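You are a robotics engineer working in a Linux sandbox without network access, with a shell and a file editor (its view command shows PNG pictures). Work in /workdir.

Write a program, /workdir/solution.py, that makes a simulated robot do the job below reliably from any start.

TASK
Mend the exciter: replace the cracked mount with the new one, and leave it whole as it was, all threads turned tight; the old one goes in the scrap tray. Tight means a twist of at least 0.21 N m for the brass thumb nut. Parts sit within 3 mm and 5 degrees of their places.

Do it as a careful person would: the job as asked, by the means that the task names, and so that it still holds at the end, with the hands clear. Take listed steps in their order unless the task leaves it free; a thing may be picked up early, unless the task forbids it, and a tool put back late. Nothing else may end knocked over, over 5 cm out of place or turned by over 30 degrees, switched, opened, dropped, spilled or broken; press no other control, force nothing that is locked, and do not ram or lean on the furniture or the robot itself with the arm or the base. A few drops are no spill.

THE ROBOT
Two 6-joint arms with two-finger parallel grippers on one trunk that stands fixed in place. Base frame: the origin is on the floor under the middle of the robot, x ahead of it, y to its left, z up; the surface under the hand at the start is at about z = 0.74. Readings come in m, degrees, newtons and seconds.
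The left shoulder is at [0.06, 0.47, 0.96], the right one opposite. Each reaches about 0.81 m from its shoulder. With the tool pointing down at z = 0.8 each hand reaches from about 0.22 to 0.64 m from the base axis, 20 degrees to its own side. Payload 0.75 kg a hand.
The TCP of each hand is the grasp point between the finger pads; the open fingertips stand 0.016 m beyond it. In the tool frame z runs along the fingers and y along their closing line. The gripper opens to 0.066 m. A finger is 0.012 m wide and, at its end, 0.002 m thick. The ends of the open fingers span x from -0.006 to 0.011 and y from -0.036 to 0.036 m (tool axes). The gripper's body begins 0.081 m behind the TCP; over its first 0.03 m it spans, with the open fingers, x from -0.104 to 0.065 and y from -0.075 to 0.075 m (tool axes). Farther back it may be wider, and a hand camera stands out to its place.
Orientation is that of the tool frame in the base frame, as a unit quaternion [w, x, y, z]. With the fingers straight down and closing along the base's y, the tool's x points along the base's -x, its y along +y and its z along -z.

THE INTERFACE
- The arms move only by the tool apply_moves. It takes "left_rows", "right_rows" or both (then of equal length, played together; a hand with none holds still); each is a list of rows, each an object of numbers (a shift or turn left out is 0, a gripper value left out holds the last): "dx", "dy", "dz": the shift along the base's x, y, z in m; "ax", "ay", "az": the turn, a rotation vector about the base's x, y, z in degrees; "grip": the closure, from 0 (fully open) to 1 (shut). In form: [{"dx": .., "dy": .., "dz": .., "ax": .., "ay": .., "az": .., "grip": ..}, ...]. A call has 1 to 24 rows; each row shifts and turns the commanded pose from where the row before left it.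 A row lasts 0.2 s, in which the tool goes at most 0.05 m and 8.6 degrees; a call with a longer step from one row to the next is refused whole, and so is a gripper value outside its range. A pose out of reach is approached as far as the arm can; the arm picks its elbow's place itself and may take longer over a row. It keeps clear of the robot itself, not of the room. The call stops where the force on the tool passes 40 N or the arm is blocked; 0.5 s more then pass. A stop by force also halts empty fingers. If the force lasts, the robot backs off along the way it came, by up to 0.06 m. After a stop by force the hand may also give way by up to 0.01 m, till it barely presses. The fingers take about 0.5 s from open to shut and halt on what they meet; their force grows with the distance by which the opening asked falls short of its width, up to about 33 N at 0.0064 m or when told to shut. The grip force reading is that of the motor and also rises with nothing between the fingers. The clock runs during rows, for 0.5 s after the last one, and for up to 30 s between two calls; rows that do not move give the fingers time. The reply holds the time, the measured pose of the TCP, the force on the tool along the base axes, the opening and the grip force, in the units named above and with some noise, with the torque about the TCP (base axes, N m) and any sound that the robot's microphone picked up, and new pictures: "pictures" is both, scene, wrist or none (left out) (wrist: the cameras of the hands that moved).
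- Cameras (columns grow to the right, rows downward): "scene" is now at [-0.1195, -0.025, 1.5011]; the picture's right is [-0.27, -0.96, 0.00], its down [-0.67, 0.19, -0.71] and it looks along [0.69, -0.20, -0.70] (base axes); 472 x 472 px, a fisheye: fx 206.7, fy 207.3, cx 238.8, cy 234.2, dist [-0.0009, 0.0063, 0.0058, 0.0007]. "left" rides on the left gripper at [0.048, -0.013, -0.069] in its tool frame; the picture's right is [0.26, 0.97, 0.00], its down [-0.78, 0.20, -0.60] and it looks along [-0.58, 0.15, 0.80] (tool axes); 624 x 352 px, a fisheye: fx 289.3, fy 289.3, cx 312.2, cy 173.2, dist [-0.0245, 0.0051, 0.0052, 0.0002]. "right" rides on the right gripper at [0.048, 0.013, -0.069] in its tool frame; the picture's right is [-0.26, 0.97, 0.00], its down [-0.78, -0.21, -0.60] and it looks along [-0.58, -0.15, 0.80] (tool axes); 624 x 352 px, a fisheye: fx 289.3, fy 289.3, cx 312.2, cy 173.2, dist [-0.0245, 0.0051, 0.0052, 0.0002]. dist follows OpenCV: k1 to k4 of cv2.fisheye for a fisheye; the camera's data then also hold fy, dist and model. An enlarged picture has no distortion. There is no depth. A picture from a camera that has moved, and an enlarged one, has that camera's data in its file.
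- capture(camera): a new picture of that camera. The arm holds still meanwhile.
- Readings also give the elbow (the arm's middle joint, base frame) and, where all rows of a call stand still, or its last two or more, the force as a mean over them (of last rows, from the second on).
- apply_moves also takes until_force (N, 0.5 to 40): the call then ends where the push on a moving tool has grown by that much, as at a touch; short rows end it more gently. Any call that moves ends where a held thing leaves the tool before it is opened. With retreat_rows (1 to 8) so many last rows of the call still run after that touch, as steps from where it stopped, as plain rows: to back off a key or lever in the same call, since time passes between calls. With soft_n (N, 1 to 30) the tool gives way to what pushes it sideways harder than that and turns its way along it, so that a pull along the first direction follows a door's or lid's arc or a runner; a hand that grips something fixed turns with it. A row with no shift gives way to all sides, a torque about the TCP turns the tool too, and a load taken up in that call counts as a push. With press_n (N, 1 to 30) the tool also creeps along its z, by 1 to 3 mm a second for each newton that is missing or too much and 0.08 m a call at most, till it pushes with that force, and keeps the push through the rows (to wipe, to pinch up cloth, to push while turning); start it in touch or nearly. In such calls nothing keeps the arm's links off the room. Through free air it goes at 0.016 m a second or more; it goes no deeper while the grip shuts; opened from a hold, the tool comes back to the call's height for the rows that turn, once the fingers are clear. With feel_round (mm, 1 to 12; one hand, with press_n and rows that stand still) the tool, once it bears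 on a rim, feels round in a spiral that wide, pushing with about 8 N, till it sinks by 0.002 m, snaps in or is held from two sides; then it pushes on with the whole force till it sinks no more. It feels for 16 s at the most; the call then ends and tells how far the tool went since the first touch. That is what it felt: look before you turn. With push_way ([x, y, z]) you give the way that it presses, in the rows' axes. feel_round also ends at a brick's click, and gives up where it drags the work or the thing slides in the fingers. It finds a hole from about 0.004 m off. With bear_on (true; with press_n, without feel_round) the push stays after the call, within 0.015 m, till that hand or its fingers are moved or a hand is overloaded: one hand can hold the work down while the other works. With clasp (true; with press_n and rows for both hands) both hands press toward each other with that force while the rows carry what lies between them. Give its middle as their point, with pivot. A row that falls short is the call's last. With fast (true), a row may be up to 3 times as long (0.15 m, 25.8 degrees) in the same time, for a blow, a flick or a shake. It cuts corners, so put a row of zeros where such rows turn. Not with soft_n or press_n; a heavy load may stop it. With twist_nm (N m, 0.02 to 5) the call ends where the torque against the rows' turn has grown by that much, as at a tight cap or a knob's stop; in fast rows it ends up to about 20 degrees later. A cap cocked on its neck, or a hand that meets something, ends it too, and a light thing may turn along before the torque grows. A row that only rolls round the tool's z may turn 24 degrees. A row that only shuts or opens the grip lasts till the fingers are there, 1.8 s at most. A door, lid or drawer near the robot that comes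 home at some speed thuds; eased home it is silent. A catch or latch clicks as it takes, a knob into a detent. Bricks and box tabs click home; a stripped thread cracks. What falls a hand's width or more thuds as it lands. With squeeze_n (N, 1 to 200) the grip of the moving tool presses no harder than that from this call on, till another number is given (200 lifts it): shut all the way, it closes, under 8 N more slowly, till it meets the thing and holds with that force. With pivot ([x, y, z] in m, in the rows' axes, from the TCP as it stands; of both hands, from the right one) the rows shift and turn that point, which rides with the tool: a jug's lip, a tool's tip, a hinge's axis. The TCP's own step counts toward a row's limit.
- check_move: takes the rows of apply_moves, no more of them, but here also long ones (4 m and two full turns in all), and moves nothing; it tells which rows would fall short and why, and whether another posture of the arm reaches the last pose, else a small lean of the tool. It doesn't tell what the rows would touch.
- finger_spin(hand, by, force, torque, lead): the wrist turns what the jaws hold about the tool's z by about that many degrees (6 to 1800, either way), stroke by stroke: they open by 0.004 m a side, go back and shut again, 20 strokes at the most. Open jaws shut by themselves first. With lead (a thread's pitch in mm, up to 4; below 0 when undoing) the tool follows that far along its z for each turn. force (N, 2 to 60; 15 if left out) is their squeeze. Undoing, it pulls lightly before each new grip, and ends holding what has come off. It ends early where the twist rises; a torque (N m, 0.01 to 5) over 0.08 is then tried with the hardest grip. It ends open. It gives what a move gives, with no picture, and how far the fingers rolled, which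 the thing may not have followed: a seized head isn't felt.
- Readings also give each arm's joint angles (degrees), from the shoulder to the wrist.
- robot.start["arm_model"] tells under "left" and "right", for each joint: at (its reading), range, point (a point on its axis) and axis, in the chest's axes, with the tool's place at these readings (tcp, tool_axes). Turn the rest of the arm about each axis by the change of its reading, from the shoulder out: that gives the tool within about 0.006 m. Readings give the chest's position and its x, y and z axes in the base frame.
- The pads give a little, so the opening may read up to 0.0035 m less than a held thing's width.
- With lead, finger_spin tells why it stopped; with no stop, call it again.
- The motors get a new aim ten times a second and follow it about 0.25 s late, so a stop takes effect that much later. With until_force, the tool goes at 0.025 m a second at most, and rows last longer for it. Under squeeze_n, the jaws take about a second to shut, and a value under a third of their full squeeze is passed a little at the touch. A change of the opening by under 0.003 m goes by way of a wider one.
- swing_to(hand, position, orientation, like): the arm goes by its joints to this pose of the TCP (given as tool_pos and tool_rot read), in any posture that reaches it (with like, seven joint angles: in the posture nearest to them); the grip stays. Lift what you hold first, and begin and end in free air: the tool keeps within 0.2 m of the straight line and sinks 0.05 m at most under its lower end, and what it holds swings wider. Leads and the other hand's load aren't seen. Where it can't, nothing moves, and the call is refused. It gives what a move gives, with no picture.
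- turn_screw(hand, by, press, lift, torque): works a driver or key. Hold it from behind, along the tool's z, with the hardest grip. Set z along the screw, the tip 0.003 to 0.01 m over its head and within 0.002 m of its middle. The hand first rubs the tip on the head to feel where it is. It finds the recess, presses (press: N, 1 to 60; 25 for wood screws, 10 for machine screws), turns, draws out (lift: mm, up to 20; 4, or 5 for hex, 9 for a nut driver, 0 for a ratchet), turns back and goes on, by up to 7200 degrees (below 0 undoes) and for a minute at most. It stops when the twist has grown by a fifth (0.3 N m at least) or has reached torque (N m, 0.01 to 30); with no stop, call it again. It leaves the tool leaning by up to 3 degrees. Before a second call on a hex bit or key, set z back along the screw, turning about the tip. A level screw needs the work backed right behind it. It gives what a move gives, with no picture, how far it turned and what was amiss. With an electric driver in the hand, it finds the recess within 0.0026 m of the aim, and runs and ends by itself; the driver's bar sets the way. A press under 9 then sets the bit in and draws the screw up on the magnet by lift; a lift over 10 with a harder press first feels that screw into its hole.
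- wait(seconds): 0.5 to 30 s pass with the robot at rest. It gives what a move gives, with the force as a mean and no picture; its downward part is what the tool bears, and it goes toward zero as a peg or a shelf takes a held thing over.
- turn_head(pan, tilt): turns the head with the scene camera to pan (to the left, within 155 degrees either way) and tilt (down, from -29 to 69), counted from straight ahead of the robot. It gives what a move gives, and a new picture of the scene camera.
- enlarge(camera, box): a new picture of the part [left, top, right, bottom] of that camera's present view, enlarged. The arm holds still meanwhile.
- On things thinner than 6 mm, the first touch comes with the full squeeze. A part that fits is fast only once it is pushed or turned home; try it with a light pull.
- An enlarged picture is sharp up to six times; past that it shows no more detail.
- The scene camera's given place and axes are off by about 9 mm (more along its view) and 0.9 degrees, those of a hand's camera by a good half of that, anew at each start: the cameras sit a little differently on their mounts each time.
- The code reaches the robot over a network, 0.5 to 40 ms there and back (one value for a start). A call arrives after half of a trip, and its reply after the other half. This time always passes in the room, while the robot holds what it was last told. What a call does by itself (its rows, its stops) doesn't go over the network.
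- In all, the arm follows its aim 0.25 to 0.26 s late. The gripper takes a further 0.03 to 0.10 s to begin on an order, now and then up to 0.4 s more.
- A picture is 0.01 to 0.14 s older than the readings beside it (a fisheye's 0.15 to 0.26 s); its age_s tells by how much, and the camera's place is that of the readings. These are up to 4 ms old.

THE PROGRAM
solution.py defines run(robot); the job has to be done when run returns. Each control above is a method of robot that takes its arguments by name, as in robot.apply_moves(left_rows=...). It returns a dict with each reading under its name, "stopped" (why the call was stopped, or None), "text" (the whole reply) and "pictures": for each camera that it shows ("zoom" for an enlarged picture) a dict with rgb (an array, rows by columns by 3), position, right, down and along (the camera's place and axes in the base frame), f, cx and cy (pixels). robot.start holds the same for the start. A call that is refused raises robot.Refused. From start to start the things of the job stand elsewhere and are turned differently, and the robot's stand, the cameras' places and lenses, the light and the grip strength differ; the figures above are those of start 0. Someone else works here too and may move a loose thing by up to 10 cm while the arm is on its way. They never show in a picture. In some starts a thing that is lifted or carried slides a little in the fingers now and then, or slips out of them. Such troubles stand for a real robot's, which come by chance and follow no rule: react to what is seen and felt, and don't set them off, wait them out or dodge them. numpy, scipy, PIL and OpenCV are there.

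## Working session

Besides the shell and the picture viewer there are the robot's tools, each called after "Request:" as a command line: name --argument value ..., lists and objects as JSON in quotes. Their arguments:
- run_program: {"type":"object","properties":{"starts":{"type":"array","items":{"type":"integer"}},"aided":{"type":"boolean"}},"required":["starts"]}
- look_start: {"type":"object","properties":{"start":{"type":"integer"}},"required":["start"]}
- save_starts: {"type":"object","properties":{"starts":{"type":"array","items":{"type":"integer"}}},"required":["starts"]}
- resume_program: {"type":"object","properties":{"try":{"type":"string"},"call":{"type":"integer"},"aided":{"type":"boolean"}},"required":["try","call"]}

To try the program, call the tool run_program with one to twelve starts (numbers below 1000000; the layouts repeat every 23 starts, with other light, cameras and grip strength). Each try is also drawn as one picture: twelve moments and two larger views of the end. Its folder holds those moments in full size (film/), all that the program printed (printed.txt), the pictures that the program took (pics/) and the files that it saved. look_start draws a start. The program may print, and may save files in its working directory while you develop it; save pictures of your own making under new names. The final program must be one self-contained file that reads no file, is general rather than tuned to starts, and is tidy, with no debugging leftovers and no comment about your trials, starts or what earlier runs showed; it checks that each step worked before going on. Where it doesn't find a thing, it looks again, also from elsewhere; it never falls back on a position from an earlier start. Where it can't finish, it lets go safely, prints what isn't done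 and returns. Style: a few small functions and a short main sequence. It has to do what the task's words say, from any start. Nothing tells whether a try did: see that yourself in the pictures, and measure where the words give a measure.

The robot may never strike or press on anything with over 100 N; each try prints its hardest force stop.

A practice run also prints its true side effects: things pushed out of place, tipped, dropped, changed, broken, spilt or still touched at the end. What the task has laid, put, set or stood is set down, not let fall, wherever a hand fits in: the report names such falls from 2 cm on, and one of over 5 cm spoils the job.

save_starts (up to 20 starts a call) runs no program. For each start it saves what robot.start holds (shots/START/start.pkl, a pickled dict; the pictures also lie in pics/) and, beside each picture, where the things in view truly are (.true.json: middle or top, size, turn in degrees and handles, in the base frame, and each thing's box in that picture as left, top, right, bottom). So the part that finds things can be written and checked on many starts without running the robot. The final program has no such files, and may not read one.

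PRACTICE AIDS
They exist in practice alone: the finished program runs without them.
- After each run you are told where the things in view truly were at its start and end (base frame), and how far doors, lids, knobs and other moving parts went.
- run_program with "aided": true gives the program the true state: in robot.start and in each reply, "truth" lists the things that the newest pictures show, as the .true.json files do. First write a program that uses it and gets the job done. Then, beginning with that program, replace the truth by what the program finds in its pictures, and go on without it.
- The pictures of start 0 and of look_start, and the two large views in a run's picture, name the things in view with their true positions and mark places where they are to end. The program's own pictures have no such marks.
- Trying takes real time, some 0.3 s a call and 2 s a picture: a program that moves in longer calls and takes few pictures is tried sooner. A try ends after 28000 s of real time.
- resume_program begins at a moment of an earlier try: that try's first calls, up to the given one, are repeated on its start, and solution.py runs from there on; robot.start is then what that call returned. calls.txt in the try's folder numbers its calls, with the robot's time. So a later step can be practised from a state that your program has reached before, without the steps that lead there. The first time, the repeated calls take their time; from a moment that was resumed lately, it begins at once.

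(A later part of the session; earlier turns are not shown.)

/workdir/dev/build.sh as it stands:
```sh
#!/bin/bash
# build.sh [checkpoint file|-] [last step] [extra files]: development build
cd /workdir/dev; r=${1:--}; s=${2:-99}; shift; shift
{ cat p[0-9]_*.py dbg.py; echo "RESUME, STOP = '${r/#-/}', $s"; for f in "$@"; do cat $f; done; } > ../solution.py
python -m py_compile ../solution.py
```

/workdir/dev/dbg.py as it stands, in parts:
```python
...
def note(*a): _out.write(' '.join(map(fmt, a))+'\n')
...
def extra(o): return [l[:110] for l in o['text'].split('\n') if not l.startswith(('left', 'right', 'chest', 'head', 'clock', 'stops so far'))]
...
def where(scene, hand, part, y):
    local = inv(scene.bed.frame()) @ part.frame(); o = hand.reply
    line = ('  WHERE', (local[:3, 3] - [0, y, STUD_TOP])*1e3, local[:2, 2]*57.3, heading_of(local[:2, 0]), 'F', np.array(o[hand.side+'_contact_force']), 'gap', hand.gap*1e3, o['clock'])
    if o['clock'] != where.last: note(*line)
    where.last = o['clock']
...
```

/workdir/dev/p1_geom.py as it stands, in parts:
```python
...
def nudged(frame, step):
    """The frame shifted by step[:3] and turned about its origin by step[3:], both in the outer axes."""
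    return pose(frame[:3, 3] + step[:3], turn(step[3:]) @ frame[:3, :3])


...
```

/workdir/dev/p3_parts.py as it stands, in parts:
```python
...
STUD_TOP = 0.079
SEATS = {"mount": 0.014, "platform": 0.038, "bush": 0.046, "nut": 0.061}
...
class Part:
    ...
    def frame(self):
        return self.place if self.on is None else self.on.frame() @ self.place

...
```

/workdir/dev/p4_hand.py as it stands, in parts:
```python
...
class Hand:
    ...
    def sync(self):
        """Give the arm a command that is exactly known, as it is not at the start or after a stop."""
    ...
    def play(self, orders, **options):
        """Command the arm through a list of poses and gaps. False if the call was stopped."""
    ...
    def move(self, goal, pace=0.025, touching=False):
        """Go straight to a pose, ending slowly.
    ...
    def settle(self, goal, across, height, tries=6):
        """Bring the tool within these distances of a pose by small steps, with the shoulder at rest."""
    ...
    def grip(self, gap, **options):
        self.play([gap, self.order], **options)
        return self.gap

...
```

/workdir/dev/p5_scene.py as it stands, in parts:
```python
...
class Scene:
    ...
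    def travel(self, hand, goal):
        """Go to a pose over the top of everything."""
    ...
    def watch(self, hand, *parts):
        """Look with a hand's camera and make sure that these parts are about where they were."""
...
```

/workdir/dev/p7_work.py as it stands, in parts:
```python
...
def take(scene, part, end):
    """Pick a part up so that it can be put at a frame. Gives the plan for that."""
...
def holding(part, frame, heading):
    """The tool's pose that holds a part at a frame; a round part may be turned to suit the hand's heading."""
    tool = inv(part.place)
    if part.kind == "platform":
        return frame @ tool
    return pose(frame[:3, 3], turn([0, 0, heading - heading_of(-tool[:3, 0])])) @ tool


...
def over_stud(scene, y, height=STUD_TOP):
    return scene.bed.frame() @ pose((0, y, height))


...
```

Request:
resume_program --try "027_start11" --call 367 --aided true

```text
start 11: the program ran to its end; ended at 795 s after 52 calls; force stops 1, the hardest at 40 N; side effects: ex mount is still touched; picture: runs/028_start11/film.png
truly, at the start (base frame, m): exciter bed middle [0.495, 0.015, 0.791], turned -90.0 degrees; motor platform middle [0.495, 0.015, 0.817], turned -90.0 degrees; mount middle [0.436, 0.271, 0.764], turned 131.0 degrees; top bush middle [0.495, 0.093, 0.805], turned -90.0 degrees; mount middle [0.495, -0.063, 0.778], turned -90.0 degrees; top bush middle [0.495, -0.063, 0.805], turned -90.0 degrees; brass thumb nut middle [0.495, 0.093, 0.82], turned -90.0 degrees; brass thumb nut middle [0.495, -0.063, 0.82], turned -90.0 degrees; cracked mount middle [0.495, 0.093, 0.778], turned -90.0 degrees; scrap tray top [0.47, -0.23, 0.756], turned -90.0 degrees; scrap tray middle [0.47, -0.23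, 0.767], turned -90.0 degrees; exciter repair board middle [0.53, 0.015, 0.746], turned -90.0 degrees
truly, at the end (base frame, m): exciter bed middle [0.475, 0.051, 0.791], turned -85.0 degrees; motor platform middle [0.599, 0.184, 0.779], turned -75.0 degrees; mount middle [0.499, 0.094, 0.865], turned 115.0 degrees; top bush middle [0.436, 0.184, 0.759], turned -86.0 degrees; mount middle [0.481, -0.027, 0.778], turned -86.0 degrees; top bush middle [0.588, -0.242, 0.759], turned -110.0 degrees; brass thumb nut middle [0.5, 0.196, 0.759], turned 169.0 degrees; cracked mount middle [0.471, -0.23, 0.768], turned -71.0 degrees; scrap tray top [0.471, -0.23, 0.756], turned -90.0 degrees; exciter repair board middle [0.53, 0.015, 0.746], turned -90.0 degrees; exciter leaflet middle [0.789, -0.023, 0.873], turned -88.0 degrees; scrap tray middle [0.471, -0.23, 0.767], turned -90.0 degrees; red t-shirt middle [0.786, 0.385, 0.751]
```

```bash
cd /workdir; grep -v "shot\|^look\|   mv\|locate" runs/028_start11/notes.txt | cut -c1-330
```

```text
PLAN new mount [0.6 78.3 78.6] 0.62 left 15 -28.69 -41.69
   settle 0 [0.5 -0.2 -19.4 -0.0 -0.0 -0.1]
   settle 0 [-0.1 0.5 -0.1 0.2 -0.1 0.3]
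at l tip [-58.3 256.0 13.0] z [12.9 -7.4] F [-4.5 0.9 4.2] Tz -0.01 gap 54.60 0.00 q6 -6.5 t 722.4 
shut l tip [-57.6 255.7 13.2] z [13.1 -7.4] F [-1.9 -0.1 4.1] Tz -0.06 gap 35.80 32.70 q6 -6.2 t 723.7 
lifted l tip [-57.2 257.9 121.1] z [12.8 -6.9] F [0.1 -0.2 -7.9] Tz 0.05 gap 35.80 32.90 q6 -4.1 t 727.1 
TRIAL 0 {'press_n': 4}
   settle 1 [-0.3 -0.7 1.2 -0.4 -0.8 -0.1]
above []
  WHERE [-2.1 0.7 2.8] [0.9 -0.4] -12.42 F [0.6 0.2 -1.8] gap 35.80 740.50
felt ['the left tool went since the first touch: [0.0001, 0.0006, -0.0627]']
  WHERE [-0.8 0.9 -63.2] [1.1 -2.4] -12.56 F [-7.7 7.9 1.5] gap 35.80 750.40
seen []
  WHERE [-0.7 0.5 -63.2] [1.0 -2.2] -12.98 F [-6.7 7.4 2.6] gap 35.80 751.20
pressed []
  WHERE [1.5 -0.2 -63.8] [0.5 -2.2] -12.99 F [-8.9 7.9 7.4] gap 35.80 756.40
seen []
  WHERE [-0.2 0.6 -64.0] [0.6 -2.5] -12.80 F [-8.3 7.4 7.7] gap 35.80 757.20
TRIAL 1 {'press_n': 4, 'soft_n': 2}
STOPPED stopped in row 6 (left hand): the arm was blocked; the commanded pose is now the measured one
TROUBLE the left hand was stopped in row 6 (left hand): the arm was blocked; the commanded pose is now the measured one
TRIAL 2 {'press_n': 8}
STOPPED stopped in row 6 (left hand): the arm was blocked; the commanded pose is now the measured one
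TROUBLE the left hand was stopped in row 6 (left hand): the arm was blocked; the commanded pose is now the measured one
TRIAL 3 {'press_n': 2}
STOPPED stopped in row 8 (left hand): the arm was blocked; the commanded pose is now the measured one
TROUBLE the left hand was stopped in row 8 (left hand): the arm was blocked; the commanded pose is now the measured one
TRIAL 4 {'press_n': 4}
STOPPED stopped in row 4 (left hand): the force on the tool passed its limit at 40 N (the readings are from after the stop); the commanded pose is now the measured one
TROUBLE the left hand was stopped in row 4 (left hand): the force on the tool passed its limit at 40 N (the readings are from after the stop); the commanded pose is now the measured one
TRIAL 5 {'press_n': 4, 'soft_n': 2}
TROUBLE the bed is not where it was
TRIAL 6 {'press_n': 4}
TROUBLE the bed is not where it was
TRIAL 7 {'press_n': 4}
TROUBLE the bed is not where it was
```

```bash
cd /workdir/dev; cat > x4.py <<'E'

def experiment(scene):
    part, y = scene.spare, 0.078
    way = take(scene, part, over_stud(scene, y)); hand = way.hand
    goal = lambda h: holding(part, over_stud(scene, y, h), way.put)
    def w(tag): where.last = 0; note(tag, extra(hand.reply)); where(scene, hand, part, y); note('   bed', scene.bed.frame()[:2, 3]*1e3, 'in hand', part.place[:3,3]*1e3)
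    rng = np.random.default_rng(1)
    D = [0, 0, -1]
    for k, opt in enumerate([dict(press_n=4), dict(press_n=4, soft_n=2), dict(press_n=2), None, dict(press_n=4), None, dict(press_n=2), None, dict(press_n=4)]):
        try:
            note('TRIAL', k, opt)
            scene.travel(hand, goal(STUD_TOP + 0.022)); hand.grip(0, squeeze_n=200); scene.watch(hand, scene.bed, part)
            hand.move(goal(STUD_TOP + 0.006)); scene.watch(hand, scene.bed, part)
            a = rng.uniform(0, 6.28); err = np.array([np.cos(a), np.sin(a), 0, 0, 0, 0]) * 0.0025 * bool(opt)
            hand.settle(nudged(goal(STUD_TOP + 0.004), err), 0.0008, 0.003); w('above')
            if opt: hand.play([hand.order] * 2, feel_round=4, push_way=D, **opt); w('felt'); hand.sync()
            else: hand.move(goal(STUD_TOP - 0.006), pace=0.004, touching=True)
            scene.watch(hand, scene.bed, part); w('seen')
            if part.frame()[2, 3] < STUD_TOP - 0.003:
                hand.grip(0, squeeze_n=8)
                hand.move(goal(SEATS['mount'] - 0.004), pace=0.006, touching=True)
                scene.watch(hand, scene.bed, part); w('down')
                hand.move(goal(STUD_TOP + 0.022), pace=0.012); scene.watch(hand, scene.bed, part); w('up')
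        except (Trouble, scene.robot.Refused) as e: note('TROUBLE', str(e)); break
E
./build.sh /workdir/runs/027_start11/ck12.ck 99 x4.py
```

```text
(no output)
```

Request:
resume_program --try "027_start11" --call 367 --aided true

```text
start 11: the program ran to its end; ended at 1028 s after 155 calls; force stops 0; side effects: ex mount is still touched; picture: runs/029_start11/film.png
truly, at the start (base frame, m): exciter bed middle [0.495, 0.015, 0.791], turned -90.0 degrees; motor platform middle [0.495, 0.015, 0.817], turned -90.0 degrees; mount middle [0.436, 0.271, 0.764], turned 131.0 degrees; top bush middle [0.495, 0.093, 0.805], turned -90.0 degrees; mount middle [0.495, -0.063, 0.778], turned -90.0 degrees; top bush middle [0.495, -0.063, 0.805], turned -90.0 degrees; brass thumb nut middle [0.495, 0.093, 0.82], turned -90.0 degrees; brass thumb nut middle [0.495, -0.063, 0.82], turned -90.0 degrees; cracked mount middle [0.495, 0.093, 0.778], turned -90.0 degrees; scrap tray top [0.47, -0.23, 0.756], turned -90.0 degrees; scrap tray middle [0.47, -0.23, 0.767], turned -90.0 degrees; exciter repair board middle [0.53, 0.015, 0.746], turned -90.0 degrees
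truly, at the end (base frame, m): exciter bed middle [0.493, 0.018, 0.791], turned -88.0 degrees; motor platform middle [0.599, 0.184, 0.779], turned -75.0 degrees; mount middle [0.492, 0.096, 0.865], turned 116.0 degrees; top bush middle [0.436, 0.184, 0.759], turned -86.0 degrees; mount middle [0.495, -0.06, 0.778], turned -88.0 degrees; top bush middle [0.588, -0.242, 0.759], turned -110.0 degrees; brass thumb nut middle [0.5, 0.196, 0.759], turned 169.0 degrees; cracked mount middle [0.471, -0.23, 0.768], turned -71.0 degrees; scrap tray top [0.471, -0.23, 0.756], turned -90.0 degrees; exciter repair board middle [0.53, 0.015, 0.746], turned -90.0 degrees; exciter leaflet middle [0.789, -0.023, 0.873], turned -88.0 degrees; scrap tray middle [0.471, -0.23, 0.767], turned -90.0 degrees; red t-shirt middle [0.786, 0.385, 0.751]
```

```bash
cd /workdir; grep -v "shot\|^look\|   mv\|locate\|settle" runs/029_start11/notes.txt | tr '\n' ' ' | sed 's/TRIAL/\nTRIAL/g; s/\(above\|felt\|seen\|down\|up\) \[/\n \1 [/g' | tr -s ' ' | cut -c1-250
```

```text
PLAN new mount [0.6 78.3 78.6] 0.62 left 15 -28.69 -41.69 at l tip [-58.4 257.1 12.7] z [13.0 -7.3] F [-3.6 1.9 5.1] Tz -0.01 gap 54.60 0.00 q6 -6.3 t 721.8 shut l tip [-58.7 256.5 12.4] z [12.8 -7.5] F [-3.9 1.5 3.2] Tz -0.02 gap 36.00 33.10 q6 -7.0
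TRIAL 0 {'press_n': 4} 
 above [] WHERE [-3.3 0.3 3.7] [0.6 -0.4] -12.90 F [-7.0 5.4 -3.1] gap 36.00 742.00 bed [0.1 0.8] in hand [4.4 0.5 28.6] STOPPED stopped in row 2 (left hand): it sank and bears again, or is held from two sides; the commanded pose is now the measured 
 felt ['the left tool went since the first touch: [-0.0018, 0.0027, -0.018]', 'stopped in row 2 (left hand): it sank and bears again, or is held from two sides; the commanded pose is now th'] WHERE [-1.0 0.5 -17.6] [-0.9 0.8] -12.81 F [-2.9 3.0 0.1] 
 seen [] WHERE [-0.5 0.6 -17.4] [-0.9 0.5] -12.97 F [-3.7 3.8 -2.7] gap 36.00 754.70 bed [-0.0 0.9] in hand [4.4 0.5 28.5] 
 down [] WHERE [0.5 -0.5 -63.8] [0.2 0.5] -13.08 F [-9.3 8.5 9.4] gap 36.40 760.90 bed [0.1 0.9] in hand [4.4 0.4 28.5] 
 up [] WHERE [0.7 0.9 21.4] [-0.3 0.2] -12.94 F [2.7 -2.5 -6.2] gap 36.40 765.30 bed [0.3 0.6] in hand [4.2 0.4 28.6] 
TRIAL 1 {'press_n': 4, 'soft_n': 2} 
 above [] WHERE [3.2 -1.4 5.4] [-0.5 0.6] -13.02 F [-7.7 5.3 -2.8] gap 35.80 778.30 bed [0.2 0.7] in hand [4.2 0.4 28.6] 
 felt ['the left tool went since the first touch: [-0.0109, -0.0046, 0.0001]'] WHERE [-3.7 -9.6 2.9] [-2.6 2.0] -13.10 F [16.0 -12.2 6.9] gap 35.80 794.80 bed [0.2 0.7] in hand [4.2 0.4 28.6] 
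 seen [] WHERE [-6.1 -8.6 1.1] [0.3 0.4] -13.16 F [-0.2 -1.2 -0.6] gap 35.80 796.30 bed [1.6 0.4] in hand [5.4 0.1 30.1] 
TRIAL 2 {'press_n': 2} 
 above [] WHERE [1.2 2.7 3.5] [0.2 -0.1] -12.71 F [-6.0 4.3 -3.6] gap 35.80 811.20 bed [0.3 0.6] in hand [5.4 0.2 30.1] STOPPED stopped in row 2 (left hand): it sank and bears again, or is held from two sides; the commanded pose is now the measured o
 felt ['the left tool went since the first touch: [-0.0034, 0.0006, -0.0458]', 'stopped in row 2 (left hand): it sank and bears again, or is held from two sides; the commanded pose is now th'] WHERE [-0.7 0.6 -45.2] [2.4 0.3] -13.43 F [-1.6 1.2 -0.9]
 seen [] WHERE [-0.7 0.3 -45.2] [2.5 0.4] -13.73 F [-7.0 5.0 -5.1] gap 35.80 831.30 bed [0.4 0.6] in hand [5.3 0.1 30.1] 
 down [] WHERE [0.1 0.2 -64.8] [-0.1 0.3] -13.20 F [-5.3 4.5 9.5] gap 36.40 836.40 bed [0.7 0.7] in hand [5.3 0.1 30.0] 
 up [] WHERE [1.0 0.0 23.2] [-0.3 0.1] -12.25 F [3.0 -2.2 -5.1] gap 36.40 841.40 bed [0.5 0.6] in hand [5.2 0.1 30.0] 
TRIAL 3 None 
 above [] WHERE [0.4 0.4 3.7] [0.1 0.2] -13.07 F [-1.4 1.0 -0.9] gap 35.60 853.30 bed [1.5 0.4] in hand [5.2 0.1 30.0] 
 seen [] WHERE [1.9 -0.5 1.1] [-1.2 1.0] -13.40 F [5.4 -3.6 7.2] gap 35.60 855.80 bed [1.6 0.4] in hand [5.2 0.1 30.0] 
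TRIAL 4 {'press_n': 4} 
 above [] WHERE [-1.1 2.2 6.2] [-0.4 0.4] -12.59 F [-0.7 0.6 -1.6] gap 35.60 872.00 bed [0.6 0.5] in hand [5.2 0.1 30.0] 
 felt ['the left tool went since the first touch: [-0.0074, -0.0009, -0.0546]'] WHERE [-6.1 1.5 -54.0] [-0.5 -1.9] -12.15 F [-2.4 4.3 4.9] gap 35.60 892.30 bed [0.6 0.5] in hand [5.2 0.1 30.0] 
 seen [] WHERE [-1.5 0.5 -54.3] [-0.0 -1.7] -13.94 F [-0.4 0.3 -2.3] gap 35.60 893.80 bed [-1.1 2.9] in hand [5.2 0.1 30.0] 
 down [] WHERE [0.1 -0.5 -65.0] [-0.2 0.5] -14.53 F [2.3 -3.4 5.5] gap 36.10 898.10 bed [-1.1 2.9] in hand [5.9 0.0 29.6] 
 up [] WHERE [1.5 0.7 21.7] [-0.1 0.1] -13.89 F [-0.4 -1.3 -6.2] gap 36.10 903.20 bed [-2.0 2.9] in hand [5.9 0.0 29.7] 
TRIAL 5 None 
 above [] WHERE [-2.1 1.8 5.0] [0.9 -0.6] -13.82 F [-6.7 6.3 -3.3] gap 35.90 920.30 bed [-1.9 2.7] in hand [5.9 0.1 29.7] 
 seen [] WHERE [0.0 0.1 -6.6] [-0.9 0.9] -14.22 F [6.5 -5.5 -0.2] gap 35.90 922.80 bed [-1.3 2.7] in hand [5.9 0.0 29.8] 
 down [] WHERE [1.4 -1.2 -65.2] [0.3 -0.4] -14.16 F [-10.1 7.9 3.2] gap 36.20 929.40 bed [-1.3 2.7] in hand [6.1 0.5 27.1] 
 up [] WHERE [-1.0 1.8 23.2] [1.2 -1.0] -13.67 F [-0.3 0.6 -6.4] gap 36.20 934.50 bed [-2.3 2.7] in hand [7.9 0.1 25.0] 
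TRIAL 6 {'press_n': 2} 
 above [] WHERE [2.3 -3.1 3.6] [-2.3 2.2] -13.48 F [-0.7 -0.6 -2.0] gap 35.60 947.90 bed [-1.8 2.5] in hand [7.9 0.1 24.9] 
 felt ['the left tool went since the first touch: [-0.004, -0.0002, -0.0002]'] WHERE [2.0 -7.2 1.1] [-3.8 3.9] -13.98 F [-3.9 0.6 6.9] gap 35.60 966.60 bed [-1.8 2.5] in hand [7.9 0.1 24.9] 
 seen [] WHERE [2.0 -7.3 1.2] [-3.6 3.8] -13.81 F [-1.2 -0.9 -1.6] gap 35.60 968.10 bed [-1.6 2.3] in hand [8.0 0.1 24.9] 
TRIAL 7 None 
 above [] WHERE [0.4 0.6 3.4] [-0.3 0.4] -13.26 F [8.4 -5.4 0.5] gap 35.60 982.40 bed [-1.8 2.2] in hand [8.0 0.1 24.8] 
 seen [] WHERE [0.4 -0.2 -0.1] [-1.8 1.8] -13.50 F [3.5 -2.4 8.1] gap 35.60 984.90 bed [-1.0 2.1] in hand [8.0 0.1 24.9] 
TRIAL 8 {'press_n': 4} 
 above [] WHERE [-2.7 -1.2 3.3] [-0.0 0.5] -12.93 F [0.0 -0.7 -2.3] gap 35.60 1001.10 bed [-1.8 2.2] in hand [8.0 0.1 24.8] 
 felt ['the left tool went since the first touch: [0.0002, 0.0049, -0.0527]'] WHERE [-0.8 1.3 -52.3] [2.2 0.9] -13.43 F [-9.9 3.4 5.5] gap 35.60 1017.60 bed [-1.8 2.2] in hand [8.0 0.1 24.8] 
 seen [] WHERE [-1.2 0.6 -52.4] [2.7 0.5] -14.07 F [0.8 -1.5 -2.0] gap 35.60 1019.10 bed [-1.5 2.2] in hand [8.1 0.1 24.7] 
 down [] WHERE [0.1 -0.1 -63.9] [0.0 0.4] -13.15 F [3.9 -2.6 4.9] gap 36.00 1023.50 bed [-1.5 2.2] in hand [8.8 0.1 24.0] 
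 up [] WHERE [1.2 0.3 22.1] [-0.2 -0.2] -12.56 F [-0.7 -0.5 -7.4] gap 36.00 1028.00 bed [-2.3 2.3] in hand [8.7 0.2 24.3] 
```

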